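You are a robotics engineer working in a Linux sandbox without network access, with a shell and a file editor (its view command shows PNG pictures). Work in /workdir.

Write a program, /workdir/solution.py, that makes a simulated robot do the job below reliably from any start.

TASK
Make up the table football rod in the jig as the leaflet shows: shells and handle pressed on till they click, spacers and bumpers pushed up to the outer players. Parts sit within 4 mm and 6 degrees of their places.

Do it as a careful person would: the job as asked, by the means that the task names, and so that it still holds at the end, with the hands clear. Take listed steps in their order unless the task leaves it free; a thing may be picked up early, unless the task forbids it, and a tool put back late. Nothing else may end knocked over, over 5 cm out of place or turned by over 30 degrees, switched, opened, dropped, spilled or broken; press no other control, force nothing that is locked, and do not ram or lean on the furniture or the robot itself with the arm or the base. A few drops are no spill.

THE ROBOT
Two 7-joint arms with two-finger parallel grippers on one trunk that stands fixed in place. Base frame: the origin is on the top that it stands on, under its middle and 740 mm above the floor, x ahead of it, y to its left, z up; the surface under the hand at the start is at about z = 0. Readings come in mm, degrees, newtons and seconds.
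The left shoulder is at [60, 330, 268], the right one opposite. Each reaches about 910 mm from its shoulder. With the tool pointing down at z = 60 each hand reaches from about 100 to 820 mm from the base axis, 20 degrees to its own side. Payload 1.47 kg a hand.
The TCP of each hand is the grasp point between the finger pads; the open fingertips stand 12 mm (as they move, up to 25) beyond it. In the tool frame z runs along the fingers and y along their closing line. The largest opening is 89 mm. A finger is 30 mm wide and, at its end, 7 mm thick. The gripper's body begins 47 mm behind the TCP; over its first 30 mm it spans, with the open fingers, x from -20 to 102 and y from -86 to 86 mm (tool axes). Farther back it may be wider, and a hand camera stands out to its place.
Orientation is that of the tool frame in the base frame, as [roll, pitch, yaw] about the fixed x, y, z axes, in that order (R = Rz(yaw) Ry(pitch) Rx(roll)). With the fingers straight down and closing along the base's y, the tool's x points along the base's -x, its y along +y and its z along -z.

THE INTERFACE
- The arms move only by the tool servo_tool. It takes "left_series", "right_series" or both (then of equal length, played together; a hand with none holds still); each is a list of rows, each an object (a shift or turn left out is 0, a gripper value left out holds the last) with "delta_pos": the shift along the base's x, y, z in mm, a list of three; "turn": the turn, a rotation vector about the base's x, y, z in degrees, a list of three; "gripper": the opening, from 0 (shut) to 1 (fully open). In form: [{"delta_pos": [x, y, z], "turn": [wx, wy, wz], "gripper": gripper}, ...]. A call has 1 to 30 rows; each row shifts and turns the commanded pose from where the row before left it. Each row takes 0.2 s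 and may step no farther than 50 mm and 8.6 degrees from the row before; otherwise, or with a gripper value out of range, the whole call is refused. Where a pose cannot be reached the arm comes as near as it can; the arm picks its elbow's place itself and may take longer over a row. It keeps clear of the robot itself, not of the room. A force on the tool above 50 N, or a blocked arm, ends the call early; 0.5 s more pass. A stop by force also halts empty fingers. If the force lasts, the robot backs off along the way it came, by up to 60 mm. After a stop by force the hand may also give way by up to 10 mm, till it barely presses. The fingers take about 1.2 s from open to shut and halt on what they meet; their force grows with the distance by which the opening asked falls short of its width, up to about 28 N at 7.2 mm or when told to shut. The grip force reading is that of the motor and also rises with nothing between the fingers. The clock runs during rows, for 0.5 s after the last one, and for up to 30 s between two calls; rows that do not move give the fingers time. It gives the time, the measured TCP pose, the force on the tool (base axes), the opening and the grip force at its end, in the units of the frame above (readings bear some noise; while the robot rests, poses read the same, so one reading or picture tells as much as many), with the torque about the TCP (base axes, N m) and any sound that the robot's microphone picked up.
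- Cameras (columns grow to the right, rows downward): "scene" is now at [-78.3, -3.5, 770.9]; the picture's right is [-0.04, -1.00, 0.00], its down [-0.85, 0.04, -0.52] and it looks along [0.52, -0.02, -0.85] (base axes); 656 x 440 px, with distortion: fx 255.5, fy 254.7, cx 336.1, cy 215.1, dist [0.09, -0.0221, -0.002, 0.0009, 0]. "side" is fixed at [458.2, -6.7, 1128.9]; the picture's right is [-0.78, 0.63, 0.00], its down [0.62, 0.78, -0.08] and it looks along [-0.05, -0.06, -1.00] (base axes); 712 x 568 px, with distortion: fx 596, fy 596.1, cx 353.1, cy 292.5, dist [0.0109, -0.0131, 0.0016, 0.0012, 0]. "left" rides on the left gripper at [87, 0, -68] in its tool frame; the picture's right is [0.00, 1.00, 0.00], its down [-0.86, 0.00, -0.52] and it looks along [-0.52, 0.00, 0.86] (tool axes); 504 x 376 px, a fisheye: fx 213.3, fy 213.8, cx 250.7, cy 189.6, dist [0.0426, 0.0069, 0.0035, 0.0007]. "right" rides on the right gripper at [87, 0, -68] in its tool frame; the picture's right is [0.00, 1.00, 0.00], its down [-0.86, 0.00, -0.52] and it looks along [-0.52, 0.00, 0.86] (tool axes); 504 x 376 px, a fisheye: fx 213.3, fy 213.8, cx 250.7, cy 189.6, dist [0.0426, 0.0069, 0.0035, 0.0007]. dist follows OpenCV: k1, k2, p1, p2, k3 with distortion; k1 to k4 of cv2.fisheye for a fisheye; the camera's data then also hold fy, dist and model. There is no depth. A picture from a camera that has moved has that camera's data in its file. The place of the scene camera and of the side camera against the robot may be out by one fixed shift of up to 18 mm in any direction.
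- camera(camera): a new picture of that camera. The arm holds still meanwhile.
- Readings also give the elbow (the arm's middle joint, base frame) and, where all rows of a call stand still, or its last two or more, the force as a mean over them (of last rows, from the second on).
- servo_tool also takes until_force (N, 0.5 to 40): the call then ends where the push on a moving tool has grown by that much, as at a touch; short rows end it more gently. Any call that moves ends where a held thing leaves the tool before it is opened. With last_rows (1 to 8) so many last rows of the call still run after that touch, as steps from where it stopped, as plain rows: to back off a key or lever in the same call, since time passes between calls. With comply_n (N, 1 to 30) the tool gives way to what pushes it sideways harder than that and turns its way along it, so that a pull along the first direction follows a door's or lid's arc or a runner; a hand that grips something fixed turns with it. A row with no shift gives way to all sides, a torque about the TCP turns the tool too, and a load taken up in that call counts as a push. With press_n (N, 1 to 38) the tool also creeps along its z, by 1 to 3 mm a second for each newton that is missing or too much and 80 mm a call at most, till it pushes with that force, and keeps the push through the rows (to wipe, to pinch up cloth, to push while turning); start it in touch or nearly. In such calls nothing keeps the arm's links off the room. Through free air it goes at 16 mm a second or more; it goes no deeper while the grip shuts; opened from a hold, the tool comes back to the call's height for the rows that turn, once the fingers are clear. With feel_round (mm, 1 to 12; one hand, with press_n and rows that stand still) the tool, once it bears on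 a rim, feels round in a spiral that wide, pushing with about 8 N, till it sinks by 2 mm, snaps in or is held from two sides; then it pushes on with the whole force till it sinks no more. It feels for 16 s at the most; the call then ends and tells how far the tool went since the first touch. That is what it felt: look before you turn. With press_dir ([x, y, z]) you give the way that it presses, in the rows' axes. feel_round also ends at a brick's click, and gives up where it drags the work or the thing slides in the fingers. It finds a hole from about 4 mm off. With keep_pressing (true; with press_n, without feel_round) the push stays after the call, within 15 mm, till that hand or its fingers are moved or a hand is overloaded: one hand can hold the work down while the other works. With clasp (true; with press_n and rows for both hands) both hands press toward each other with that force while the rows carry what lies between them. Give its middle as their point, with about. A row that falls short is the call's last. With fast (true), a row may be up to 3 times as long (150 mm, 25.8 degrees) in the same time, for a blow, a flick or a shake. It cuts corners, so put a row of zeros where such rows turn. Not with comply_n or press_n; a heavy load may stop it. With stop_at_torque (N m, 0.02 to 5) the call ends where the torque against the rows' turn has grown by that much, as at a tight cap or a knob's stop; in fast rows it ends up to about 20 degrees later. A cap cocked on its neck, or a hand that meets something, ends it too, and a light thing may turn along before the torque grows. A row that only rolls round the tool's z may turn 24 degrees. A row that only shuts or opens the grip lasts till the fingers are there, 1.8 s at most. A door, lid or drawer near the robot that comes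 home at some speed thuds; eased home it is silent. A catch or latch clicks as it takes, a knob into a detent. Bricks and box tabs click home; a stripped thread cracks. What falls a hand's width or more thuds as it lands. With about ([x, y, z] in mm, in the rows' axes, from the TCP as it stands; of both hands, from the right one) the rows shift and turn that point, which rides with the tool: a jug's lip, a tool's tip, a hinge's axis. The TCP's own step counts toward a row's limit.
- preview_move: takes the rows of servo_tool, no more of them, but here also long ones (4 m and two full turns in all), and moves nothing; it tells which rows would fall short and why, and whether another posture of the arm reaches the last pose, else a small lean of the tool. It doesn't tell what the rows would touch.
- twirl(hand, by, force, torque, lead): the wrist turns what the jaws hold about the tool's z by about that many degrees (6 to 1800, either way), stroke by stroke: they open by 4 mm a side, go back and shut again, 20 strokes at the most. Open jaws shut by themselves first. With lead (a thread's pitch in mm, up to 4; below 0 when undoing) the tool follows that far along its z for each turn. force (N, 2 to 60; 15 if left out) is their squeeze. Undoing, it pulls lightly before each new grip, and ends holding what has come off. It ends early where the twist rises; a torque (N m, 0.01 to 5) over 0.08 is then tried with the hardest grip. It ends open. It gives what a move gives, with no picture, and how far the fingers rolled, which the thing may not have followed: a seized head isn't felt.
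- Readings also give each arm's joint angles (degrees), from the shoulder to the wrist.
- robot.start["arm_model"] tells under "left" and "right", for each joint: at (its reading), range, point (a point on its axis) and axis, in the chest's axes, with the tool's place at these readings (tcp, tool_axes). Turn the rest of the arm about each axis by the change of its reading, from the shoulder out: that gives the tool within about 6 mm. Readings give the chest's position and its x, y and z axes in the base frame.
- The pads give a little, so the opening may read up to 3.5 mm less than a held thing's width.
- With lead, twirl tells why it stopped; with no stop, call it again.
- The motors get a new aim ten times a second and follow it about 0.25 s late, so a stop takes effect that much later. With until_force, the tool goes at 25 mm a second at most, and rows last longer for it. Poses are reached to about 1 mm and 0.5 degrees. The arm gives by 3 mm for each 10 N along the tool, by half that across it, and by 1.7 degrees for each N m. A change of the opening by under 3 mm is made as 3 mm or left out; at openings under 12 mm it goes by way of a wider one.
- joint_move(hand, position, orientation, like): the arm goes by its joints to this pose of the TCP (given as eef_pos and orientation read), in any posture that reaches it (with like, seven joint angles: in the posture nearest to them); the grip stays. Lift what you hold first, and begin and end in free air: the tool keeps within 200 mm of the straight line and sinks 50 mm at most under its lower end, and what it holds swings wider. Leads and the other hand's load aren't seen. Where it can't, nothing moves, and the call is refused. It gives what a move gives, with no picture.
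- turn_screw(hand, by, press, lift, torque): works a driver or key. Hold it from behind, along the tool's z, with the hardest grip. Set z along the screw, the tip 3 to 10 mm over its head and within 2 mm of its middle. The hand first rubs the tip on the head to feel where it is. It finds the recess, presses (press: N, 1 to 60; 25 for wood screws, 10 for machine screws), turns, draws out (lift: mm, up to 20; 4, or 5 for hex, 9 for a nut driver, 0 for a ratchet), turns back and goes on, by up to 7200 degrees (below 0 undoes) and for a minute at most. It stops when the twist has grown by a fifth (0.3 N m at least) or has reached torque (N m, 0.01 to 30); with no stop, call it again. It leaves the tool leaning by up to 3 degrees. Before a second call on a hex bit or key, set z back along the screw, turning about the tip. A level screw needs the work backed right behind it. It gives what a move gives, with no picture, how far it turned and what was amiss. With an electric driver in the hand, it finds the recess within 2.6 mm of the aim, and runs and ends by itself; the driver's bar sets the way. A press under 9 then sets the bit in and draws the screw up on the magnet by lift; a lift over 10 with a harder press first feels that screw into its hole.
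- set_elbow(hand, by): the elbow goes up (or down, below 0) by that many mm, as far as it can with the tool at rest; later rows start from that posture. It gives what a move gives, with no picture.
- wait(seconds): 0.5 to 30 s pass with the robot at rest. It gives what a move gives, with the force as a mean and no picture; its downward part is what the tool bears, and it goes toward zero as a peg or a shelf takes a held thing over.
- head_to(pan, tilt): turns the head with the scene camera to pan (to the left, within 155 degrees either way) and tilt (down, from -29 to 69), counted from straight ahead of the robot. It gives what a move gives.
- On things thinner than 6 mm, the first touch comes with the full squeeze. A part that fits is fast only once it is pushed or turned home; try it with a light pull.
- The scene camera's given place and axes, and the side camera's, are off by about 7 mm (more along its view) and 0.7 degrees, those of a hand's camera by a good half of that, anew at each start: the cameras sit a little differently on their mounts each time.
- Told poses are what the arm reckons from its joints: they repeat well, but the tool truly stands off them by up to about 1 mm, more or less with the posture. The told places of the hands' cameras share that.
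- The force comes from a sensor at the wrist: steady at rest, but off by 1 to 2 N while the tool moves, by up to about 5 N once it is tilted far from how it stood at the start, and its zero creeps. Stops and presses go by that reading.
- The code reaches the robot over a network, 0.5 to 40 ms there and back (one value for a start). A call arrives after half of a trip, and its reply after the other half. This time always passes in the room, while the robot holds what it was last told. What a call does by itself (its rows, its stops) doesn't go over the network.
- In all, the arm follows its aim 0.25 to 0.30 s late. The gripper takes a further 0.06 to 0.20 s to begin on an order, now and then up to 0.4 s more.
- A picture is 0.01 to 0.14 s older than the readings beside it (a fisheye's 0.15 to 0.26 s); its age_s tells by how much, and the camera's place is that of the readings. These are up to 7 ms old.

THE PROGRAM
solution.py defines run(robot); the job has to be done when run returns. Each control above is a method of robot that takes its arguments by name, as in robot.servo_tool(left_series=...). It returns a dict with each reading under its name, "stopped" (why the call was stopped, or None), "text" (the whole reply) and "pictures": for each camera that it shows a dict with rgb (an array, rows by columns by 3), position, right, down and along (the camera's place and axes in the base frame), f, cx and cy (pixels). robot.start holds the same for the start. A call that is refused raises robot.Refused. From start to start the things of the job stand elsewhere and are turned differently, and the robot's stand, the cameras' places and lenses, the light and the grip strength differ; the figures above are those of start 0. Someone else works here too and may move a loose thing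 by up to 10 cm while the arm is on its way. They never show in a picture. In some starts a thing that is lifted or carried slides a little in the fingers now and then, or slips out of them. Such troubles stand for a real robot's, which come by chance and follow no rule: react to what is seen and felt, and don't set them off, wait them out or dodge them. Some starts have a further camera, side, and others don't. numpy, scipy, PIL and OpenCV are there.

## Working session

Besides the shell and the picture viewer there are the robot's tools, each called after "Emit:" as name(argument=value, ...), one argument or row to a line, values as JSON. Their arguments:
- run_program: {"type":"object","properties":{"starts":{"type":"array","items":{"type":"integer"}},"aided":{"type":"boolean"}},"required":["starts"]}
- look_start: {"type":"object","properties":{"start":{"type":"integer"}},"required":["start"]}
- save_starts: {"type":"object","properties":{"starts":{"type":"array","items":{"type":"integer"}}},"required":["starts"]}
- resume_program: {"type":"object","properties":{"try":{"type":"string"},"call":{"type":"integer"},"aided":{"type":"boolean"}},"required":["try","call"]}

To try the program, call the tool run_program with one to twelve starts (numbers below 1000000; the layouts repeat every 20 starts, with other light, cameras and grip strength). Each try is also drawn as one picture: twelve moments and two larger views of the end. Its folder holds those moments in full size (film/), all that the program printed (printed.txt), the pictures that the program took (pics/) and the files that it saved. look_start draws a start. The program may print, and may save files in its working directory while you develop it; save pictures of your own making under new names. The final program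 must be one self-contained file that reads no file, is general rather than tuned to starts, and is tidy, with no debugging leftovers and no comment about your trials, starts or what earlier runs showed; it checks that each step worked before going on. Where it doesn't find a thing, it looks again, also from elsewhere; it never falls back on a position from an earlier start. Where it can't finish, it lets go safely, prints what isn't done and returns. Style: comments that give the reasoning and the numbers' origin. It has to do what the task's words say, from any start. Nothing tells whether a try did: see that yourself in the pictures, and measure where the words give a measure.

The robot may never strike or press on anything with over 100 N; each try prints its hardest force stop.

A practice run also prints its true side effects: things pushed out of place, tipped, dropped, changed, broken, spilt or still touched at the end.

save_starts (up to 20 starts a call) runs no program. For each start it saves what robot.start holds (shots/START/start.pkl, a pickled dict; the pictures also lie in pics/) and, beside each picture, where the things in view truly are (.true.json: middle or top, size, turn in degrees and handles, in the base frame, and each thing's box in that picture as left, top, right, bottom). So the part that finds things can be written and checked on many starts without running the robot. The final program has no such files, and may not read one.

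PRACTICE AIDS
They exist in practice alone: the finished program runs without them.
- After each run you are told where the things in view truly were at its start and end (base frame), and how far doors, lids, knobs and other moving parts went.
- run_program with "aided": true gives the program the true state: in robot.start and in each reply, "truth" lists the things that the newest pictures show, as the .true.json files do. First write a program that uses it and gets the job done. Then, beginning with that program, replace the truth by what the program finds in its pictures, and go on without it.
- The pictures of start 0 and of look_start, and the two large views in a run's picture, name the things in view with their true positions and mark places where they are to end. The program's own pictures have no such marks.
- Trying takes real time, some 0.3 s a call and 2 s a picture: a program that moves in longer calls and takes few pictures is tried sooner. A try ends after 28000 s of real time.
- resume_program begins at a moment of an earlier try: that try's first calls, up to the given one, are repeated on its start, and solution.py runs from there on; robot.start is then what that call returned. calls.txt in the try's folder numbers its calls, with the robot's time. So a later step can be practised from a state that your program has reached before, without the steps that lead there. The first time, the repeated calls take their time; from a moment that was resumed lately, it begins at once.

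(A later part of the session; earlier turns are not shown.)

```bash
cd /workdir; cat src/c_vision.py
```

```text
# ------------------------------------------------------------------------------------- hand

FULLY_OPEN = 89
FINGER_HALF = 15
# The hand camera in the tool frame, as its pictures' data give it.
CAMERA = shift([86.6, 0, -67.9]) @ turn([-24.39, -24.39, 87.55])


def tip_length(opening):
    """How far the fingertips stand beyond the TCP (measured by touching the table)."""
    return np.interp(opening, [0, 16, 32, 45, 60, 89], [24.5, 25.2, 25, 23.5, 21, 12.5])


def fingers(opening):
    """The fingers in the tool frame: 7 mm thick over the last 10 mm, 14 mm above."""
    gap, tip = opening / 2, tip_length(opening)
    return [box(None, FINGER_HALF + wider, (s * gap, s * (gap + thick)), (tip - a, tip - b))
            for s in (-1, 1) for wider, thick, a, b in ((0, 7, 0, 10), (1, 14, 10, 45))]


def palm(opening):
    """The knuckles and the palm in the tool frame."""
    gap, tip = opening / 2, tip_length(opening)
    return [box(None, 22, 56, (-80, -46)), box(None, 36, 54, (-175, -80))] + [
        box(None, 12, (s * gap, s * (gap + out)), (tip - a, tip - b))
        for s in (-1, 1) for out, a, b in ((26, 45, 58), (52 - opening / 9, 58, 90))]


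HAND_FITTINGS = [box(None, (76, 110), 16, (-100, -62)), box(None, (36, 76), 8, (-125, -88)),
                 box(None, (-60, -30), 18, (-122, -78))]        # camera, its bracket, plug


# ----------------------------------------------------------------------------------- seeing

def ramp(value, zero, one):
    return np.clip((value - zero) / (one - zero), 0, 1)


def sample(image, uv):
    uv = uv.astype(np.float32)
    return cv2.remap(image, uv[..., 0], uv[..., 1], cv2.INTER_LINEAR)


class View:
    """A hand camera's picture: its geometry, and how much each pixel is of each colour."""

    def __init__(self, picture, tool, opening, mount):
        self.tool, self.opening = tool, opening
        self.focal = np.array([picture["f"], picture["fy"]])
        self.centre = np.array([picture["cx"], picture["cy"]])
        self.lens = np.r_[np.array(picture["dist"])[::-1], 1]
        self.read_colours(picture["rgb"].astype(np.float32) + 4)
        self.set_mount(mount)
        self.mask_hand()

    def read_colours(self, rgb):
        """The green top is the reference for both the colour cast and the local brightness."""
        r, g, b = cv2.GaussianBlur(rgb, (0, 0), 1).transpose(2, 0, 1)
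        top = (g * g > 1.3 * r * b) & (g > 0.98 * r) & (g > b) & (g > 25)
        seen = np.median(rgb[top], 0) if top.sum() > 500 else np.array([84, 102, 74])
        self.rgb = rgb * np.float32([0.82, 1, 0.72] / seen)
        self.tone = np.sqrt(cv2.GaussianBlur(self.rgb, (0, 0), 0.6))
        hue, sat, value = cv2.cvtColor(self.tone ** 2, cv2.COLOR_RGB2HSV).transpose(2, 0, 1)

        def spread(image):
            return cv2.blur(cv2.blur(image.astype(np.float32), (101, 101)), (101, 101)) + 0.02

        def about(middle, width):
            return ramp(abs(wrap(hue - middle)), width + 6, width)

        value = value * spread(top) / spread(top * value)
        warm = about(26, 22)
        self.colours = np.stack([
            about(99, 28) * ramp(sat, 0.1, 0.17),
            about(222, 22) * ramp(sat, 0.3, 0.45),
            about(0, 9) * ramp(sat, 0.42, 0.55),
            warm * ramp(sat, 0.2, 0.3) * ramp(value, 0.9, 1.3),
            warm * ramp(sat, 0.12, 0.2) * ramp(value, 1.5, 1.15),
            about(40, 8) * ramp(sat, 0.42, 0.6),
            ramp(sat, 0.24, 0.15) * ramp(value, 0.6, 1.1),
            ramp(sat, 0.5, 0.3) * ramp(value, 0.55, 0.3)], -1)

    @cached_property
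    def shaded(self):
        """The colours as they count on a part's sides, too, where tan looks brown."""
        shaded = self.colours.copy()
        shaded[..., COLOURS.index("tan")] += 0.4 * shaded[..., COLOURS.index("brown")]
        return shaded

    def set_mount(self, mount):
        """The mount's error is a shift and a turn in the camera's own axes."""
        self.camera = self.tool @ CAMERA @ shift(mount[:3]) @ turn(mount[3:])
        self.eye = place(self.camera)

    def mask_hand(self):
        """Mark the pixels that show neither the hand itself nor the rim round the fisheye."""
        rows, columns = self.rgb.shape[:2]
        uv = np.stack(np.meshgrid(np.arange(0.5, columns, 2), np.arange(0.5, rows, 2)), -1)
        hit, _ = cast(fingers(self.opening) + palm(self.opening),
                      carry(inv(self.tool), self.eye), self.rays(uv) @ self.tool[:3, :3])
        clear = (hit < 0) & (norm(uv - self.centre, axis=-1) < 0.49 * columns)
        self.clear = cv2.resize(clear.astype(np.float32), (columns, rows))
        self.clear[[0, -1]] = self.clear[:, [0, -1]] = 0
        self.well_clear = cv2.erode(self.clear, np.ones((9, 9)))

    def project(self, points):
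        q = (points - self.eye) @ self.camera[:3, :3]
        aside = np.hypot(q[..., 0], q[..., 1]) + 1e-9
        theta = np.arctan2(aside, q[..., 2])
        scale = theta * np.polyval(self.lens, theta ** 2) / aside
        return q[..., :2] * scale[..., None] * self.focal + self.centre

    def pixels(self, points):
        limit = np.array(self.clear.shape[::-1]) - 1
        return np.moveaxis(np.clip(np.rint(self.project(points)), 0, limit).astype(int), -1, 0)

    def rays(self, uv):
        m = (uv - self.centre) / self.focal
        theta = bent = norm(m, axis=-1, keepdims=True) + 1e-9
        for _ in range(8):
            theta = bent / np.polyval(self.lens, theta ** 2)
        return np.concatenate([m / bent * np.sin(theta), np.cos(theta)], -1) @ self.camera[:3, :3].T


def colours_at(views, points):
    """How much each point is of each colour. Steep views count most: less hides from them."""
    total = np.full(points.shape[:-1] + (len(COLOURS),), 0.3e-6, np.float32)
    weights = np.full(points.shape[:-1], 1e-6, np.float32)
    for view in views:
        u, v = view.pixels(points)
        weight = view.well_clear[v, u] * unit(view.eye - points)[..., 2].astype(np.float32) ** 12
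        total += weight[..., None] * view.colours[v, u]
        weights += weight
    return total / weights[..., None]


def likeness(model, views, poses):
    """For each pose, the share (0 to 1) of the model's patches that look as they should."""
    seen = colours_at(views, np.array([carry(pose, model.probes) for pose in poses]))
    seen = seen[:, np.arange(len(model.probes)), model.colour]
    return np.where(model.absent, 1 - seen, seen) @ model.weight


def coverage(model, views, poses):
    """For each pose, the model's area in the views that has its colour, and its whole area."""
    points, normals, paint = model.facets
    poses = np.array(poses)
    axes = poses[:, :3, :3].transpose(0, 2, 1)
    points, normals = points @ axes + poses[:, None, :3, 3], normals @ axes
    right = whole = 1e-6
    for view in views:
        u, v = view.pixels(points)
        area = np.maximum(0, (normals * unit(view.eye - points)).sum(-1)) * view.clear[v, u]
        right, whole = right + (area * view.shaded[v, u, paint]).sum(1), whole + area.sum(1)
    return right, whole


def gain(model, views, poses):
    """How well each pose explains the views; unlike likeness, for a thing that is any way up."""
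    right, whole = coverage(model, views, poses)
    return right - 0.4 * whole


def presence(thing, views):
    """The share of a thing's coloured surface that the views bear out; 1 if it is out of sight."""
    right, whole = coverage(thing.model, views, [thing.pose])
    return right[0] / whole[0]


def polish(score, pose, scatter, rounds=8):
    """The best pose nearby and its score, by narrowing a cloud of poses onto its best members."""
    noise = np.random.default_rng(0).normal(size=(rounds, 64, 6))
    mean, scatter = np.zeros(6), np.array(scatter, float)
    for draws in noise:
        trials = mean + scatter * draws
        best = trials[np.argsort(-score([nudged(pose, t) for t in trials]))[:12]]
        mean, scatter = best.mean(0), 0.4 * scatter + 0.6 * best.std(0)
    return nudged(pose, mean), score([nudged(pose, mean)])[0]


def shell_kind(pose, views):
    """A front shell has a white stripe where a back shell has its groove."""
    _, stripe = patch("white", (20, 22), 10, SHELL_THICK)
    white = colours_at(views, carry(pose, stripe))[:, COLOURS.index("white")]
    return FRONT if white.mean() > 0.3 else BACK


class Survey:
    """Pictures of the whole top, searched for a model by sliding its patches over a plan view."""

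    CELL = 2.5
    AREA = ((-40, 760), (-860, 860))        # what the arms can reach, and a rim

    def __init__(self, views):
        self.views, self.plans = views, {}
        axes = [np.arange(a, b, self.CELL) for a, b in self.AREA]
        self.ground = np.stack(np.meshgrid(*axes, [0], indexing="ij"), -1)[:, :, 0]

    def distance(self, solids, pose):
        """How far each cell is from solids, at the height of their origin."""
        points = carry(inv(pose), self.ground + (pose[2, 3] + 1) * Z)
        return distance(solids, points.reshape(-1, 3)).reshape(points.shape[:2])

    def find(self, model, z, yaws, most, where=True):
        """Up to so many poses, their origins at height z in given cells, and their likeness."""
        level = 14 if z + model.probes[:, 2].mean() < 20 else 30
        if level not in self.plans:
            self.plans[level] = np.moveaxis(colours_at(self.views, self.ground + level * Z), -1, 0)
        rim = int(norm(model.probes[:, :2], axis=1).max() / self.CELL) + 1
        plan = np.pad(self.plans[level], ((0, 0), (rim, rim), (rim, rim)), constant_values=0.3)
        rows, columns = self.ground.shape[:2]
        weights = np.float32(np.where(model.absent, -model.weight, model.weight))
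        best, best_yaw = np.full((rows, columns), -1.0), np.zeros((rows, columns))
        for yaw in yaws:
            cells = np.rint(carry(turn(yaw * Z), model.probes) / self.CELL).astype(int) + rim
            score = np.zeros((rows, columns), np.float32)
            for (i, j, _), colour, weight in zip(cells, model.colour, weights):
                score += weight * plan[colour, i:i + rows, j:j + columns]
            best_yaw[score > best] = yaw
            best = np.maximum(best, score)
        best, found = np.where(where, best, -1), []
        while len(found) < most + 2 and best.max() > 0:
            cell = np.unravel_index(best.argmax(), best.shape)
            pose = shift(self.ground[cell] + z * Z) @ turn(best_yaw[cell] * Z)
            found.append(polish(partial(likeness, model, self.views), pose,
                                [3, 3, 0, 0, 0, (yaws[1] - yaws[0]) / 2]))
            best[self.distance(model.solids, pose) < 12] = -1
        return sorted(found, key=lambda hit: -hit[1])[:most]


def find_edges(model, pose, view, reach):
    """Match the model's visible colour borders to the picture, within `reach` pixels.

    Returns the model's points, the pixels found, the borders' normals and a weight for each.
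    """
    eye = carry(inv(pose), view.eye)
    colour = np.r_[model.paint, -1]
    lines = [outline(solid, eye) for solid in model.solids]
    owner = np.repeat(np.arange(len(lines)), [len(points) for points, _ in lines])
    points, directions = (np.vstack(column) for column in zip(*lines))
    uv = view.project(carry(pose, points))
    normal = unit(view.project(carry(pose, points + 0.3 * directions)) - uv)[:, ::-1] * [1, -1]
    (behind, depth_behind), (ahead, depth_ahead) = (
        cast(model.solids, eye, view.rays(uv + s * normal) @ pose[:3, :3]) for s in (-0.4, 0.4))
    swap = ahead == owner
    normal[swap] *= -1
    keep = ((swap | (behind == owner)) & (colour[behind] != colour[ahead]) & (colour[owner] >= 0)
            & (abs(np.where(swap, depth_ahead, depth_behind) - norm(points - eye, axis=1)) < 6))
    for s in (-2.5, 2.5):
        keep &= sample(view.clear, (uv + s * normal)[None])[0] > 0.9
    points, uv, normal, own = points[keep], uv[keep], normal[keep], colour[owner[keep]]
    if not len(points):
        return points, uv, normal, np.zeros(0)

    # The border is the steepest step that has the solid's colour inside it and another outside.
    offsets = np.arange(-reach - 2, reach + 2.1, 0.25)
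    across = uv[:, None] + offsets[:, None] * normal[:, None]
    tone, share = sample(view.tone, across), np.zeros(across.shape[:2])
    for c in set(own):
        share[own == c] = sample(np.ascontiguousarray(view.colours[..., c]), across[own == c])
    step = norm(tone[:, 11:-5] - tone[:, 5:-11], axis=-1)
    fitting = share[:, :-16] * (1 - share[:, 16:])
    offsets = offsets[8:-8]
    at = (step * (0.1 + ramp(fitting, 0, 0.4)) * (1 - 0.4 * (offsets / reach) ** 2)).argmax(1)
    each = np.arange(len(points))
    weight = ramp(fitting[each, at], 0.05, 0.3) * ramp(step[each, at], 0.03, 0.1)
    return points, uv + offsets[at, None] * normal, normal, weight * (abs(offsets[at]) < reach)


def refine(misses, x, trust):
    """Gauss-Newton steps that shrink the misses. Each number in x is expected within 1 of 0."""
    for _ in range(5):
        miss, steps = misses(x), np.eye(len(x))
        slope = np.array([misses(x + 0.01 * e) - miss for e in steps]) / 0.01
        weighted = slope * trust(miss)
        x = x - np.linalg.solve(weighted @ slope.T + steps, weighted @ miss + x)
    return x


def fit(model, pose, views, doubt, reaches=(8, 5, 3, 3)):
    """Fit a model's edges. `doubt` is how far each shift and turn, in its own axes, may be off.

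    Returns the pose and the share of the edges that were then found where they belong.
    """
    def misses(x):
        at = nudged(pose, x * doubt)
        return np.concatenate([((view.project(carry(at, points)) - uv) * normal).sum(1)
                               for view, (points, uv, normal, _) in zip(views, edges)])

    x = np.zeros(6)
    for reach in reaches:
        edges = [find_edges(model, nudged(pose, x * doubt), view, reach) for view in views]
        weight = np.concatenate([e[3] for e in edges])
        if weight.sum() < 6:
            return pose, 0.0
        x = refine(misses, x, lambda miss: weight / (1 + (4 * miss / reach) ** 2))
    return nudged(pose, x * doubt), np.mean((weight > 0.3) & (abs(misses(x)) < 1.6))


def heart(model, about, views, known):
    """The point near `about`, outside the known things, where all views show the model's colour."""
    steps = np.arange(-84, 85, 3)
    grid = np.stack(np.meshgrid(about[0] + steps, about[1] + steps, np.arange(2, 70, 3.0)), -1)
    points, shares = grid.reshape(-1, 3), []
    for view in views:
        u, v = view.pixels(points)
        shares.append(np.where(view.well_clear[v, u], view.colours[v, u, model.colour[0]], 0.6))
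    share = np.prod(shares, 0) * (np.max(shares, 0) > 0.6)
    for other, pose in known:
        live = np.flatnonzero(share)
        share[live] *= distance(other.solids, carry(inv(pose), points[live])) > 4
    return points[gaussian_filter(share.reshape(grid.shape[:3]), 2.5, mode="constant").argmax()]


def marked(mark, pose, views):
    """Above zero if the views that face a mark's place show the mark, below zero if they don't."""
    ring = [carry(turn(a * mark.facing), 9.5 * Y) for a in range(0, 360, 30)]
    points, evidence = carry(pose, mark.at + np.vstack([0 * Y, ring])), 0
    for view in views:
        u, v = view.pixels(points)
        light = np.log(sample(view.rgb, view.project(points)[None])[0] + 0.01) @ mark.weights
        facing = unit(view.eye - points[0]) @ pose[:3, :3] @ mark.facing * view.clear[v, u].min()
        evidence += max(0, facing - 0.1) * (ramp(light[0] - np.median(light), 0, 2) - 0.5)
    return evidence


def make_out(model, guess, views, known):
    """The pose, any way up, of a part near a guess and among known things; None if none fits."""
    starts, score = [guess], partial(gain, model, views)
    if model is not ROD:
        ways_up = [turn(roll * X) @ shift([-15, 0, -7]) for roll in range(0, 360, 90)]
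        ways_up = ways_up if model in SHELLS else [np.eye(4), turn(90 * Y)]
        at = heart(model, place(guess), views, known)
        for way_up in ways_up:
            poses = [flat(*at, yaw) @ way_up for yaw in range(0, 360, 10)]
            starts.append(poses[score(poses).argmax()])
    scatter = np.array([1, 1, 1, 3 * (model in SHELLS), *[15 / model.half[0] ** 0.5] * 2])
    found, mark = [], MARKS.get(model)
    for pose in starts:
        for size in (6, 2.5):
            pose, _ = polish(score, pose, size * scatter)
        twins = [pose, pose @ mark.turned_over] if mark else [pose]
        pose, share = max((fit(model, twin, views, 2 * scatter, (10, 6, 4, 3, 3)) for twin in twins),
                          key=lambda hit: hit[1] + (3 * marked(mark, hit[0], views) if mark else 0))
        body = carry(pose, model.facets[0])
        sunk = np.mean(np.min([distance(m.solids, carry(inv(p), body)) for m, p in known]
                              + [body[:, 2]], 0) < -1.5)
        if share > 0.45 and presence(Thing(model, pose), views) > 0.5 and sunk < 0.1:
            found.append((share * score([pose])[0], pose))
    return max(found, key=lambda hit: hit[0])[1] if found else None


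def find_screw(view, at, reach):
    """The pixel of the screw head, a grey 8 mm disc on the orange board, near a point; or None."""
    cell, half = 0.25, 6.5
    steps = np.arange(-reach - half, reach + half + cell / 2, cell)
    grid = np.stack(np.meshgrid(steps, steps, [0], indexing="ij"), -1)[:, :, 0]
    uv = view.project(at + grid)
    rgb, clear = sample(view.rgb, uv), sample(view.clear, uv)
    n, middle = int(half / cell), len(steps) // 2
    disc = norm(grid[middle - n:middle + n + 1, middle - n:middle + n + 1], axis=-1) < 4
    grey = np.clip((rgb[..., 2] + 0.04) / (rgb[..., 0] + 0.04), 0, 0.9)
    match = cv2.matchTemplate(grey, cv2.GaussianBlur(np.float32(disc), (0, 0), 2),
                              cv2.TM_CCOEFF_NORMED)
    match[cv2.erode(clear, np.ones((2 * n + 1, 2 * n + 1)))[n:-n, n:-n] < 0.9] = 0
    i, j = np.unravel_index(match.argmax(), match.shape)
    return uv[i + n, j + n] if match[i, j] > 0.78 else None


def calibrate(views, jig):
    """The camera's mount and the jig's pose that make all views agree on the jig's screws."""
    doubt = np.array([4, 4, 5, 0.5, 0.5, 0.5, 20, 20, 0, 5])    # the mount's; the jig's x, y, z, yaw

    def screws(x):
        for view in views:
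            view.set_mount((x * doubt)[:6])
        return carry(jig @ flat(*(x * doubt)[6:]), SCREWS)

    def misses(x):
        at = screws(x)
        return np.concatenate([(view.project(at[i]) - uv) / noise for view, i, uv, noise in seen])

    x = np.zeros(10)
    for reach in (18, 4):
        # A screw's pixel is good to about 0.25, the hand's place to about 0.3 mm.
        seen = [(view, i, find_screw(view, screw, reach),
                 np.hypot(0.25, 0.3 * view.focal[0] / norm(view.eye - screw)))
                for i, screw in enumerate(screws(x)) for view in views]
        seen = [s for s in seen if s[2] is not None]
        if len(seen) < 12:
            raise Trouble("too few of the jig's screws are to be seen")
        for scale in (30, 8, 2):
            x = refine(misses, x, lambda miss: 1 / (1 + (miss / scale) ** 2))
    if np.median(abs(misses(x))) > 1.5:
        raise Trouble("the views of the jig's screws do not agree")
    return (x * doubt)[:6], jig @ flat(*(x * doubt)[6:])
```

```bash
cd /workdir; cat src/d_arm.py
```

```text
# ------------------------------------------------------------------------------------- arms

UPPER_ARM, FOREARM = 297.7, 351.2       # these five from the joints' points in arm_model
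FOREARM_CRANK = 12.75                   # the forearm's axis against the line elbow to wrist
WRIST_BACK, WRIST_ASIDE = 246.8, 76     # the wrist joint, from the TCP


def lean_and_twist(pose):
    """Split a tool pose into a twist about the vertical and, after it, a lean."""
    lean = unit(np.cross(-Z, pose[:3, 2])) * angle(-Z, pose[:3, 2])
    return lean, bearing((turn(-lean) @ pose)[:3, 0])


Posture = namedtuple("Posture", "elbow wrist stretch bend roll")


class Arm:
    """One arm: its readings, the pose last commanded (aim), and ways to move it."""

    def __init__(self, robot, name):
        self.robot, self.name = robot, name
        self.side = 1 if name == "left" else -1
        self.shoulder = np.array([60, 330 * self.side, 268.0])
        self.mount = np.zeros(6)
        self.jig = None             # where the jig is by this arm's own reckoning
        self.load = None            # what the jaws hold, with its pose in the tool frame
        self.snaps = 0              # how many have been heard while this arm moved
        self.source = None          # where the load can be put back
        self.asked = FULLY_OPEN     # the opening last asked for
        self.stance = None          # the pose that the hand is making for or working at
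        self.shunned = []           # stances at which something went wrong
        self.note(robot.wait(seconds=0.5))
        self.aim = self.pose

    def note(self, reply):
        self.reply = reply
        self.pose = shift(reply[self.name + "_eef_pos"])
        self.pose[:3, :3] = Rotation.from_euler(
            "xyz", reply[self.name + "_orientation"], degrees=True).as_matrix()
        self.force = np.array(reply[self.name + "_force"])
        self.opening = reply[self.name + "_opening"]
        self.joints = reply[self.name + "_joint angles"]
        self.snaps += any(line.startswith("heard") and ("snap" in line or "click" in line)
                          for line in reply["text"].splitlines())

    def call(self, control, **arguments):
        try:
            return getattr(self.robot, control)(**arguments)
        except self.robot.Refused as refusal:
            raise Trouble(f"{control} was refused: {refusal}") from refusal

    def posture(self, pose):
        """The elbow-up posture for a tool pose; the wrist's place is found by iteration."""
        along = pose[:3, 2]
        flange = place(pose) - WRIST_BACK * along
        forearm = unit((flange - self.shoulder) * [1, 1, 0])
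        for _ in range(6):
            ahead = unit(forearm - (forearm @ along) * along)
            wrist = flange - WRIST_ASIDE * ahead
            span = wrist - self.shoulder
            stretch, out = norm(span), unit(span * [1, 1, 0])
            cosine = (stretch ** 2 + FOREARM ** 2 - UPPER_ARM ** 2) / (2 * stretch * FOREARM)
            slope = np.arcsin(span[2] / stretch) - np.arccos(np.clip(cosine, -1, 1))
            axis = slope - np.radians(FOREARM_CRANK)
            forearm = unit(forearm + 2 * (out * np.cos(axis) + Z * np.sin(axis)))
        elbow = wrist - FOREARM * (out * np.cos(slope) + Z * np.sin(slope))
        roll = bearing([pose[:3, 0] @ ahead, pose[:3, 1] @ ahead])
        return Posture(elbow, wrist, stretch, angle(forearm, along), roll)

    def strain(self, pose):
        """0 for an easy pose, more toward the ends of the joints, inf where it is out of reach."""
        p = self.posture(pose)
        # The robot stops a hand that comes within 150 to 180 mm of the other shoulder.
        hand = np.vstack([carry(pose, np.outer([60, 150, WRIST_BACK], -Z)), p.wrist])
        apart = norm(hand - self.shoulder * [1, -1, 1], axis=1).min()
        if not (105 < p.stretch < 632 and 10 < p.bend < 150 and abs(p.roll) < 168 and apart > 150):
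            return np.inf
        folded = 100 * (p.stretch < 135)    # the elbow is at its end; only swinging it aside helps
        return folded + max(0, 190 - apart) + max(0, 20 - p.bend) + (
            max(0, 160 - p.stretch) + max(0, p.stretch - 590) + max(0, abs(p.roll) - 150)) / 2

    def play(self, rows, **options):
        """Run rows. Returns whether the touch asked for by until_force ended them."""
        for first in range(0, len(rows), 30):
            batch = rows[first:first + 30]
            self.note(self.call("servo_tool", **{self.name + "_series": batch}, **options))
            for row in batch:
                at = place(self.aim) + row.get("delta_pos", 0)
                self.aim = turn(row.get("turn", [0, 0, 0])) @ self.aim
                self.aim[:3, 3] = at
            stopped, short = self.reply["stopped"], "as far as the arm can" in self.reply["text"]
            # After a stop or a row that fell short, the robot goes on from where the tool is.
            if stopped or short or (norm(self.force) < 5 and not near(self.aim, self.pose, 1.5, 0.8)):
                self.aim = self.pose
            if stopped and "as was asked" not in stopped:
                raise Trouble(stopped)
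            if stopped or short:
                return bool(stopped)
        return False

    def rows_through(self, poses, step, degrees=8.5):
        rows, last = [], self.aim
        for pose in poses:
            way, swing = place(pose) - place(last), turn_between(last, pose)
            n = int(max(1, np.ceil(norm(way) / step), np.ceil(norm(swing) / degrees)))
            rows += [{"delta_pos": (way / n).tolist(), "turn": (swing / n).tolist()}] * n
            last = pose
        return rows

    def arrive(self, goal):
        if not near(self.pose, goal, 4, 2):
            raise Trouble(f"the {self.name} hand fell short of its aim")

    def move(self, *poses, step=30):
        """Go through free air, straight from pose to pose."""
        self.play(self.rows_through(poses, step) + [{}])
        self.arrive(poses[-1])

    def feel(self, way, force, step=2):
        """Go along a vector till the push has grown by that force; returns whether it did.

        It has to be a single call, as each call counts the growth anew.
        """
        goal = shift(way) @ self.aim
        touched = self.play(self.rows_through([goal], max(step, norm(way) / 29)), until_force=force)
        if not touched:
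            self.arrive(goal)
        return touched

    def press(self, direction):
        """From a touch, press harder step by step till a snap is heard. Fits take up to 35 N."""
        snaps = self.snaps
        for force in (12, 18, 24, 31, 38, 38):
            self.play([{}] * 10, press_n=force, press_dir=direction.tolist(), keep_pressing=True)
            if self.snaps > snaps:
                break
        self.play([{"delta_pos": (-5 * direction).tolist()}] * 4 + [{}] * 2)
        self.aim = self.pose

    def route(self, goal, height, bow):
        """Poses to a goal: up to that TCP height, across with a bow to one side, and down.

        The tool twists the way round that keeps the last joint within its range.
        """
        def coordinates(pose, roll):
            out = place(pose) - self.shoulder
            lean, twist = lean_and_twist(pose)
            twist = bearing(out) + roll + wrap(twist - bearing(out) - roll)
            return np.r_[place(pose)[:2], max(pose[2, 3], height), twist, lean]

        start = coordinates(self.aim, self.side * self.joints[6])
        end = coordinates(goal, self.posture(goal).roll)
        change = end - start
        n = int(max(1, norm(change[:3]) / 35, norm(change[3:]) / 8)) + 1
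        poses = []
        for share in np.linspace(0, 1, n + 1):
            c = start + share * change
            pose = (shift(c[:3] + np.sin(np.pi * share) * bow) @ turn(c[4:])
                    @ tool_pose([0, 0, 0], c[3]))
            # Nearer than this to a shoulder, the elbow folds up or the other arm is in the way.
            flange = place(pose) - WRIST_BACK * pose[:3, 2]
            out = min(((flange - self.shoulder * [1, s, 1]) * [1, 1, 0] for s in (1, -1)), key=norm)
            detour = min(max(0, 225 - norm(out)), 30 * n * min(share, 1 - share))
            poses.append(shift(detour * unit(out)) @ pose)
        return poses + [goal]

    def reaches(self, poses):
        """Whether the robot says that it can follow these poses from where the tool is."""
        rows = self.rows_through(poses, np.inf, np.inf)
        return "short" not in self.call("preview_move", **{self.name + "_series": rows})["text"]

    def raise_elbow(self):
        """Return to the elbow-up posture that the planning assumes; only high in free air."""
        p = self.posture(self.pose)
        if norm(self.reply[self.name + "_elbow"] - p.elbow) < 50 or p.stretch < 135:
            return
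        like = [-self.side * bearing(p.wrist - self.shoulder), self.joints[1], 0, self.joints[3], 0,
                p.bend, self.side * p.roll]
        try:
            self.note(self.call(
                "joint_move", hand=self.name, position=place(self.pose).tolist(),
                orientation=self.reply[self.name + "_orientation"], like=[float(a) for a in like]))
        except Trouble:
            self.note(self.call("set_elbow", hand=self.name, by=200))
        self.aim = self.pose

    def grip(self, opening):
        self.asked = min(opening, FULLY_OPEN)
        if abs(self.asked - self.opening) > 1:
            self.play([{"gripper": self.asked / FULLY_OPEN}, {}, {}])

    def grips_something(self):
        return self.opening > self.asked + 5

    def look(self):
        picture = self.call("camera", camera=self.name)["pictures"][self.name]
        return View(picture, self.pose, self.opening, self.mount)
```

```bash
cd /workdir; cat src/e_plan.py
```

```text
# --------------------------------------------------------------------------------- planning

JAW_ROOM = 14           # the jaws open this much wider than a part
DETOUR = 75             # the cost of putting a shell down to regrip it
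TRAVEL_HEIGHT = 110     # a carried part then hangs above all but the leaflet


class Hold(NamedTuple):
    """A way for the fingers to stand at a part, to grip it or to push it."""

    tool: np.ndarray        # the tool's pose in the part's frame
    width: float            # the jaws' opening
    room: float = JAW_ROOM  # how much wider they come down
    short: float = 0        # how far before its seat a sleeve has to be let go
    cost: float = 0
    final: bool = True      # whether the part can go into its place like this


Plan = namedtuple("Plan", "cost arm part hold source target")


def hand_at(x, low, opening, lean=0, twist=0):
    """The tool with the middle of its fingertips at x and their lowest corner at height low.

    It leans toward +x; with no twist its camera is on that side and its jaws close along y.
    """
    tip = [x, 0, low + FINGER_HALF * abs(np.sin(np.radians(lean)))]
    return shift(tip) @ turn(lean * Y) @ tool_pose(tip_length(opening) * Z, twist)


SECTIONS = {"torso": (28, 31.6), "shorts": (-6, 25.6), "foot": (-30, 23.2)}    # pads' edge, width


def shell_holds(final, names=SECTIONS, rolls=(0,), leans=(0, -12, 12, -24, 24, -34, 34)):
    """The pads cover a shell's side from 3 mm up, and stop short of its next wider section."""
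    holds, middle = [], shift(SHELL_THICK / 2 * Z)
    for name, roll, lean, twist in product(names, rolls, leans, (0, 180)):
        (edge, width), a = SECTIONS[name], np.radians(lean)
        width = SHELL_THICK if roll % 180 else width
        x = edge - FINGER_HALF * np.cos(a) - max(0, (SHELL_THICK - 3) * np.tan(a))
        tool = middle @ turn(roll * X) @ inv(middle) @ hand_at(x, 3, width, lean, twist)
        holds.append(Hold(tool, width, cost=10 * (name == "foot"), final=name == final))
    return holds


def ring_holds(model, diameter):
    """By its sides; the same with the fingers' corners, if it stands on end; by its upper rim.

    Only the last fits where the rod's end is next to one of the robot's columns.
    """
    half, low = LENGTH[model] / 2, 4 - diameter / 2
    return [hold for twist in (0, 180) for hold in (
        Hold(hand_at(0, low, diameter, 0, twist), diameter, short=25 - half, cost=twist / 18),
        Hold(hand_at(half - 12, -21, diameter, -45, twist), diameter, short=8),
        Hold(hand_at(0, ROD_CLEAR, 2 * half, 0, twist - 90), 2 * half, short=33 - half, cost=60))]


def ring_pushes(model):
    """From behind, with the fingers astride the rod or else shut above it."""
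    half = LENGTH[model] / 2
    return [hold for twist in (0, 180) for hold in (
        Hold(hand_at(-half - FINGER_HALF, -7, 18, 0, twist), 18, 0, cost=twist / 18),
        Hold(hand_at(-half - 7, ROD_CLEAR, 0, 0, twist - 90), 0, 0, cost=60))]


ROD_CLEAR = 8.5         # fingertips this far from the rod's axis pass over it

# A front shell goes in by its shorts, as the rod is in the fingers' way at the torso. The rod is
# held as near its middle as its collar allows, and less deeply if it lies on the bare top.
HOLDS = {BACK: shell_holds("torso"), FRONT: shell_holds("shorts"),
         ROD: [Hold(hand_at(-46, low, 14, 0, twist), 14, cost=cost)
               for low, cost in ((-13, 0), (-5, 40)) for twist in (0, 180)],
         SPACER: ring_holds(SPACER, 25), BUMPER: ring_holds(BUMPER, 30),
         HANDLE: [Hold(hand_at(x, -12, 33, 0, twist), 33, short=short, cost=twist / 18 - x)
                  for x, short in ((0, 6), (-42, 22)) for twist in (0, 180)]}
# A shell that lies on its face or edge is passed from one of these holds to one of those.
OVERTURNED = shell_holds(None, ("torso", "foot"), (180, -90, 90), (0, -20, 20))
UPRIGHT = shell_holds(None, ("torso", "foot"), leans=(0,))

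# A front shell is pressed midway between its pins, with the fingertips' lowest edge.
PUSHES = {FRONT: [Hold(flat(16, 0, 0, yaw) @ hand_at(-np.sign(lean) * 14, 14.4, 0, lean), 0, 0)
                  for yaw in range(0, 360, 45) for lean in (0, -12, 12, -24, 24)],
          ROD: HOLDS[ROD], SPACER: ring_pushes(SPACER), BUMPER: ring_pushes(BUMPER),
          HANDLE: [Hold(hand_at(-LENGTH[HANDLE] / 2 - FINGER_HALF, -12, 0, 0, twist), 0, 0)
                   for twist in (0, 180)]}


def alike(model, pose, flips=(0,)):
    """The poses of a part that come to the same thing: round parts may be spun about their axis."""
    standing = abs(pose[2, 0]) > 0.5
    spins = [0] if model in SHELLS else range(0, 360, 30) if standing else range(-60, 61, 10)
    return [pose @ turn(flip * Z) @ turn(spin * X) for flip in flips for spin in spins]


def levelled(pose):
    """A round part's pose, spun so that its z is uppermost."""
    return flat(*place(pose), bearing(pose[:3, 0])) @ turn((angle(pose[:3, 0], Z) - 90) * Y)


def upward(tool):
    """The steepest way for the jaws to leave a part: they can only slide along their pads."""
    return unit(Z - tool[2, 1] * tool[:3, 1])


@lru_cache
def hand_skin(opening):
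    return np.vstack([skin(fingers(opening), 6), skin(palm(opening) + HAND_FITTINGS, 11)])


def gap(points, things, radius=0):
    """The least distance of balls from things; only counted up to 30 mm."""
    least = 30
    for model, pose in things:
        local = carry(inv(pose), points)
        local = local[(abs(local - model.middle) < model.half + radius + least).all(1)]
        if len(local):
            least = min(least, distance(model.solids, local).min() - radius)
    return least


def arm_gap(arm, tool, opening, things):
    """How clear the hand is, and the wrist and forearm: a chain of balls of 55 mm radius."""
    p = arm.posture(tool)
    links = np.vstack([carry(tool, [-200 * Z, -260 * Z]), np.linspace(p.wrist, p.elbow, 6)])
    return min(gap(carry(tool, hand_skin(round(opening))), things),
               gap(links, [t for t in things if t.model in (LEAFLET, WALLS)], 55))


def stance_cost(arm, pose, hold, things):
    """How awkward it is to come down to a hold on a part at that pose; inf if it can't be done."""
    tool, opening = pose @ hold.tool, round(hold.width + hold.room)
    lean = angle(tool[:3, 2], -Z)
    strain = max(arm.strain(tool), arm.strain(shift(60 * Z) @ tool)) if lean < 62 else np.inf
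    if strain == np.inf:
        return np.inf
    tips = carry(tool, np.vstack([hand_skin(opening), hand_skin(round(hold.width))]))
    if min(tips[:, 2].min(), gap(tips, things)) < 0.5:
        return np.inf
    # What lies under the fingertips may be near, since its height is known; all else may not.
    room = min(arm_gap(arm, shift(up * upward(tool)) @ tool, opening, things) for up in (16, 40))
    if room < 1.5:
        return np.inf
    failures = sum(near(tool, pose, 20, 10) for pose in arm.shunned)
    return hold.cost + lean + strain + max(0, 12 - room) ** 2 / 2 + 25 * failures


def way_out(arm, part, hold, things):
    """The level shift that brings a part out from under the rod; None if there is none."""
    body = carry(part.pose, part.model.skin)
    things = [t for t in things if t.model is ROD]
    for length, heading in product(range(0, 200, 20), range(0, 360, 30)):
        way = carry(turn(heading * Z), length * X)
        if min(gap(body + way + up * Z, things) for up in (12, 24, 36)) > 5 and all(
                arm_gap(arm, shift(share * way) @ part.pose @ hold.tool, hold.width, things) > 2
                for share in np.linspace(0, 1, length // 7 + 1)
        ) and arm.strain(shift(way) @ part.pose @ hold.tool) < 60:
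            return way
    return None


# What is searched for: the height of its origin as it is laid out, and the yaws tried.
PARTS = [(BACK, 0, (0, 360, 10)), (ROD, 30, (30, 151, 2)), (HANDLE, 27, (0, 180, 10)),
         (BUMPER, 25, (0, 180, 15)), (SPACER, 22, (0, 180, 15))]
COUNT = {BACK: 3, FRONT: 3, ROD: 1, HANDLE: 1, BUMPER: 2, SPACER: 2}
LIKE_ENOUGH = 0.68      # things that lie as they were laid out score 0.8 and more


class Bench:
    """What stands on the top, and the ways among it."""

    def __init__(self):
        self.jig = None
        self.fixtures = {}      # by model
        self.placed = {}        # by step: the parts that are at their seats, or on the rod
        self.loose = []

    def things(self, but=None):
        things = [Thing(STAND, np.eye(4)), *self.fixtures.values(), *self.parts()]
        if self.jig is not None:
            things += [Thing(JIG, self.jig), Thing(WALLS, self.jig)]
        return [thing for thing in things if thing is not but]

    def parts(self):
        return self.loose + list(self.placed.values())

    def missing(self, model):
        return COUNT[model] - sum(part.model is model for part in self.parts())

    def forget(self, part):
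        self.loose = [thing for thing in self.loose if thing is not part]

    def find_fixtures(self, views):
        """Find what is only to be kept clear of. Returns the survey, and where parts may lie."""
        survey, heading = Survey(views), bearing(self.jig[:3, 0])
        top = (survey.distance(TOP, self.jig) < -10) & (survey.distance(STAND.solids, np.eye(4)) > 0)
        taken = np.zeros_like(top)
        for model in (LEAFLET, BATTEN, REST):
            for pose, score in survey.find(model, 0, heading + np.arange(-30, 31, 2), 1, top & ~taken):
                if score > LIKE_ENOUGH:
                    self.fixtures[model] = Thing(model, pose)
            if model in self.fixtures:
                taken |= survey.distance(model.solids, self.fixtures[model].pose) < 0
            if model is LEAFLET:
                top &= ~taken
        return survey, top

    def sightings(self, views):
        """Forget loose parts that are gone, and yield what looks like those that are missing.

        Each comes with its likeness; the big ones first, as they hide look-alikes of the small.
        """
        (survey, top), heading = self.find_fixtures(views), bearing(self.jig[:3, 0])
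        for part in self.loose:
            if presence(part, views) < 0.4:
                self.forget(part)
        for model, z, yaws in PARTS:
            wanted = sum(map(self.missing, SHELLS if model in SHELLS else [model]))
            cells = top.copy()
            for other, pose in self.parts() if wanted else []:
                if model.colour[0] in other.colour[~other.absent]:
                    cells &= survey.distance(other.solids, pose) > 8
            for pose, score in survey.find(
                    model, z, heading + np.arange(*yaws), wanted + 2, cells) if wanted else []:
                yield Thing(shell_kind(pose, views) if model in SHELLS else model,
                            self.lying(model, pose) if model in SLEEVES else pose), score

    def in_groove(self, pose):
        return BATTEN in self.fixtures and (
            abs(carry(inv(self.fixtures[BATTEN].pose), place(pose)))[:2] < [7, BATTEN.half[1]]).all()

    def lying(self, model, pose):
        """A round part lies along the batten's groove if it is in it, else on the top."""
        x, y, yaw, floor = *pose[:2, 3], bearing(pose[:3, 0]), 0
        if self.in_groove(pose):
            yaw += wrap(2 * (bearing(self.fixtures[BATTEN].pose[:3, 1]) - yaw)) / 2
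            floor = GROOVE_FLOOR
        return flat(x, y, floor + HOLDS[model][0].width / 2, yaw)

    def viewpoints(self, arms, at, count):
        """The first arm that gets well round a point, and poses that see it from several sides."""
        things = self.things()
        around = [tool_pose([*at[:2], TRAVEL_HEIGHT + up], twist) @ shift(-back * X)
                  for twist in range(0, 360, 45) for back, up in ((0, 0), (130, 0), (130, 90))]
        arm, poses = max(((arm, [pose for pose in around if arm.strain(pose) < 8
                                 and not any(near(pose, bad, 20, 10) for bad in arm.shunned)
                                 and arm_gap(arm, pose, FULLY_OPEN, things) > 20]) for arm in arms),
                         key=lambda choice: min(10, len(choice[1])))
        if len(poses) < count:
            return arm, []
        sights = unit(np.array([carry(pose, place(CAMERA)) - at for pose in poses]))
        costs = np.array([norm(place(p) - at) + norm(turn_between(arm.pose, p)) / 8 for p in poses])
        chosen = []
        for _ in range(count):
            chosen.append(poses[costs.argmin()])
            costs += 400 * np.maximum(0, 1 - norm(sights - sights[costs.argmin()], axis=1)) ** 2
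        first = np.sign(arm.posture(arm.pose).roll)
        return arm, sorted(chosen, key=lambda pose: -first * arm.posture(pose).roll)

    def route(self, arm, goal):
        """The straightest route that keeps the arm and its load 20 mm from everything."""
        things, load, routes = self.things(), arm.load, []
        for bow in (0, -60, 60, -120, -180):
            poses = arm.route(goal, TRAVEL_HEIGHT, bow * X)
            rooms = [arm_gap(arm, pose, arm.opening, things) for pose in poses[:-1]]
            if load:
                rooms += [gap(carry(pose @ load.pose, load.model.skin), things) for pose in poses[:-1]]
            awkward = sum(min(100, arm.strain(pose)) for pose in poses)
            routes.append((10 * sum(max(0, 20 - r) ** 2 for r in rooms) + awkward + abs(bow), poses))
            if routes[-1][0] < 60:
                break
        return min(routes, key=lambda route: route[0])[1]

    def pickups(self, arms, part, holds):
        """All ways to take a part, as plans that have no target yet."""
        things = self.things(but=part)
        flips = (0, 180) if part.model in RINGS else (0,)
        for arm, hold, pose in product(arms, holds, alike(part.model, part.pose, flips)):
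            cost = stance_cost(arm, pose, hold, things) + norm(place(pose) - arm.shoulder) / 40
            if cost < np.inf and way_out(arm, Thing(part.model, pose), hold, things) is not None:
                yield Plan(cost, arm, part, hold, pose, None)

    def plans(self, arms, part, targets, run_in, final):
        """All ways to take a part and bring it to one of the targets, the easiest first."""
        things, ends, plans = self.things(but=part), {}, []
        for plan in self.pickups(arms, part, [h for h in HOLDS[part.model] if h.final or not final]):
            arm, hold = plan.arm, plan.hold
            if (arm, id(hold)) not in ends:
                stages = np.linspace(run_in, hold.short * unit(run_in), 2 + int(norm(run_in) / 25))
                ends[arm, id(hold)] = [
                    (max(stance_cost(arm, shift(-back) @ pose, hold, things) for back in stages), pose)
                    for target in targets for pose in alike(part.model, target)]
            for cost, target in ends[arm, id(hold)]:
                if cost < np.inf:
                    # Short ways, small turns and a wrist near its middle are preferred.
                    effort = (norm(place(target) - place(plan.source))
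                              + norm(turn_between(plan.source, target))
                              + abs(arm.posture(target @ hold.tool).roll)) / 40
                    plans.append(plan._replace(cost=plan.cost + cost + effort, target=target))
        return sorted(plans, key=lambda plan: plan.cost)

    def pushes(self, arms, part, run_in):
        """All ways to push a placed part, the easiest first. The nearer arm is the stiffer one."""
        things = [thing for thing in self.things(but=part) if thing.model is not ROD]
        plans = [Plan(max(stance_cost(arm, shift(-back) @ pose, hold, things) for back in (0 * X, run_in))
                      + norm(place(pose) - arm.shoulder) / 5
                      + abs(arm.posture(pose @ hold.tool).roll) / 40, arm, part, hold, None, pose)
                 for arm, hold, pose in product(arms, PUSHES[part.model], alike(*part))]
        return sorted((plan for plan in plans if plan.cost < np.inf), key=lambda plan: plan.cost)

    def meeting(self, plan, taker):
        """A pose in the air at which the other hand can take a shell over, and its hold."""
        ways = []
        for x, yaw, roll, hold in product((300, 340, 380), (0, 180), range(0, 360, 45), UPRIGHT):
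            pose = flat(x, 0, 310, yaw) @ turn(roll * X)
            hands = [(plan.arm, pose @ plan.hold.tool), (taker, pose @ hold.tool)]
            if abs(hold.tool[0, 3] - plan.hold.tool[0, 3]) > 30 and all(
                    arm.side * tool[1, 2] < -0.6 and tool[2, 2] < 0.1
                    and arm_gap(arm, tool, 50, self.things()) > 25 for arm, tool in hands):
                ways.append((sum(arm.strain(tool) + abs(arm.posture(tool).roll) / 40
                                 for arm, tool in hands) - x / 40, pose, hold))
        if not ways:
            raise Trouble("there is no room to pass a shell from hand to hand")
        return min(ways, key=lambda way: way[0])[1:]

    def allot(self, arms, steps):
        """Share like parts out among their seats. Returns for each step its part and the plans."""
        parts = [thing for thing in self.loose if thing.model is steps[0].model]
        table = [[self.plans(arms, part, [self.jig @ step.seat], self.jig[:3, :3] @ step.run_in, True)
                  for part in parts] for step in steps[:len(parts)]]
        costs = [[min([3 * DETOUR if steps[0].model in SLEEVES else DETOUR] + [p.cost for p in plans])
                  for plans in row] for row in table]
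        pairs = zip(*linear_sum_assignment(costs)) if parts else []
        return [(steps[i], parts[j], table[i][j]) for i, j in pairs]

    def spots(self, arms, part, seat):
        """Free places on the top, the nearest first, from which a shell can go to its seat."""
        things = self.things(but=part)
        ends = [(stance_cost(arm, seat, hold, things), arm, hold)
                for arm, hold in product(arms, HOLDS[part.model]) if hold.final]
        ends = [end for end in ends if end[0] < min(cost for cost, _, _ in ends) + 10]
        things.append(Thing(ROD, self.jig @ ROD_SEAT))
        points = lattice([(190, 560), span(620), (0, 0)], 35)
        points = points[distance(TOP, carry(inv(self.jig), points)) < -100]
        detour = norm(points - place(part.pose), axis=1) + norm(points - place(seat), axis=1) / 2
        for point, yaw in product(points[detour.argsort()], (0, -45, 45, -90, 90)):
            spot = flat(*point, yaw)
            if gap(carry(spot, part.model.skin), things) > 25 and any(
                    stance_cost(arm, spot, hold, things) < cost + 3 for cost, arm, hold in ends):
                yield spot
```

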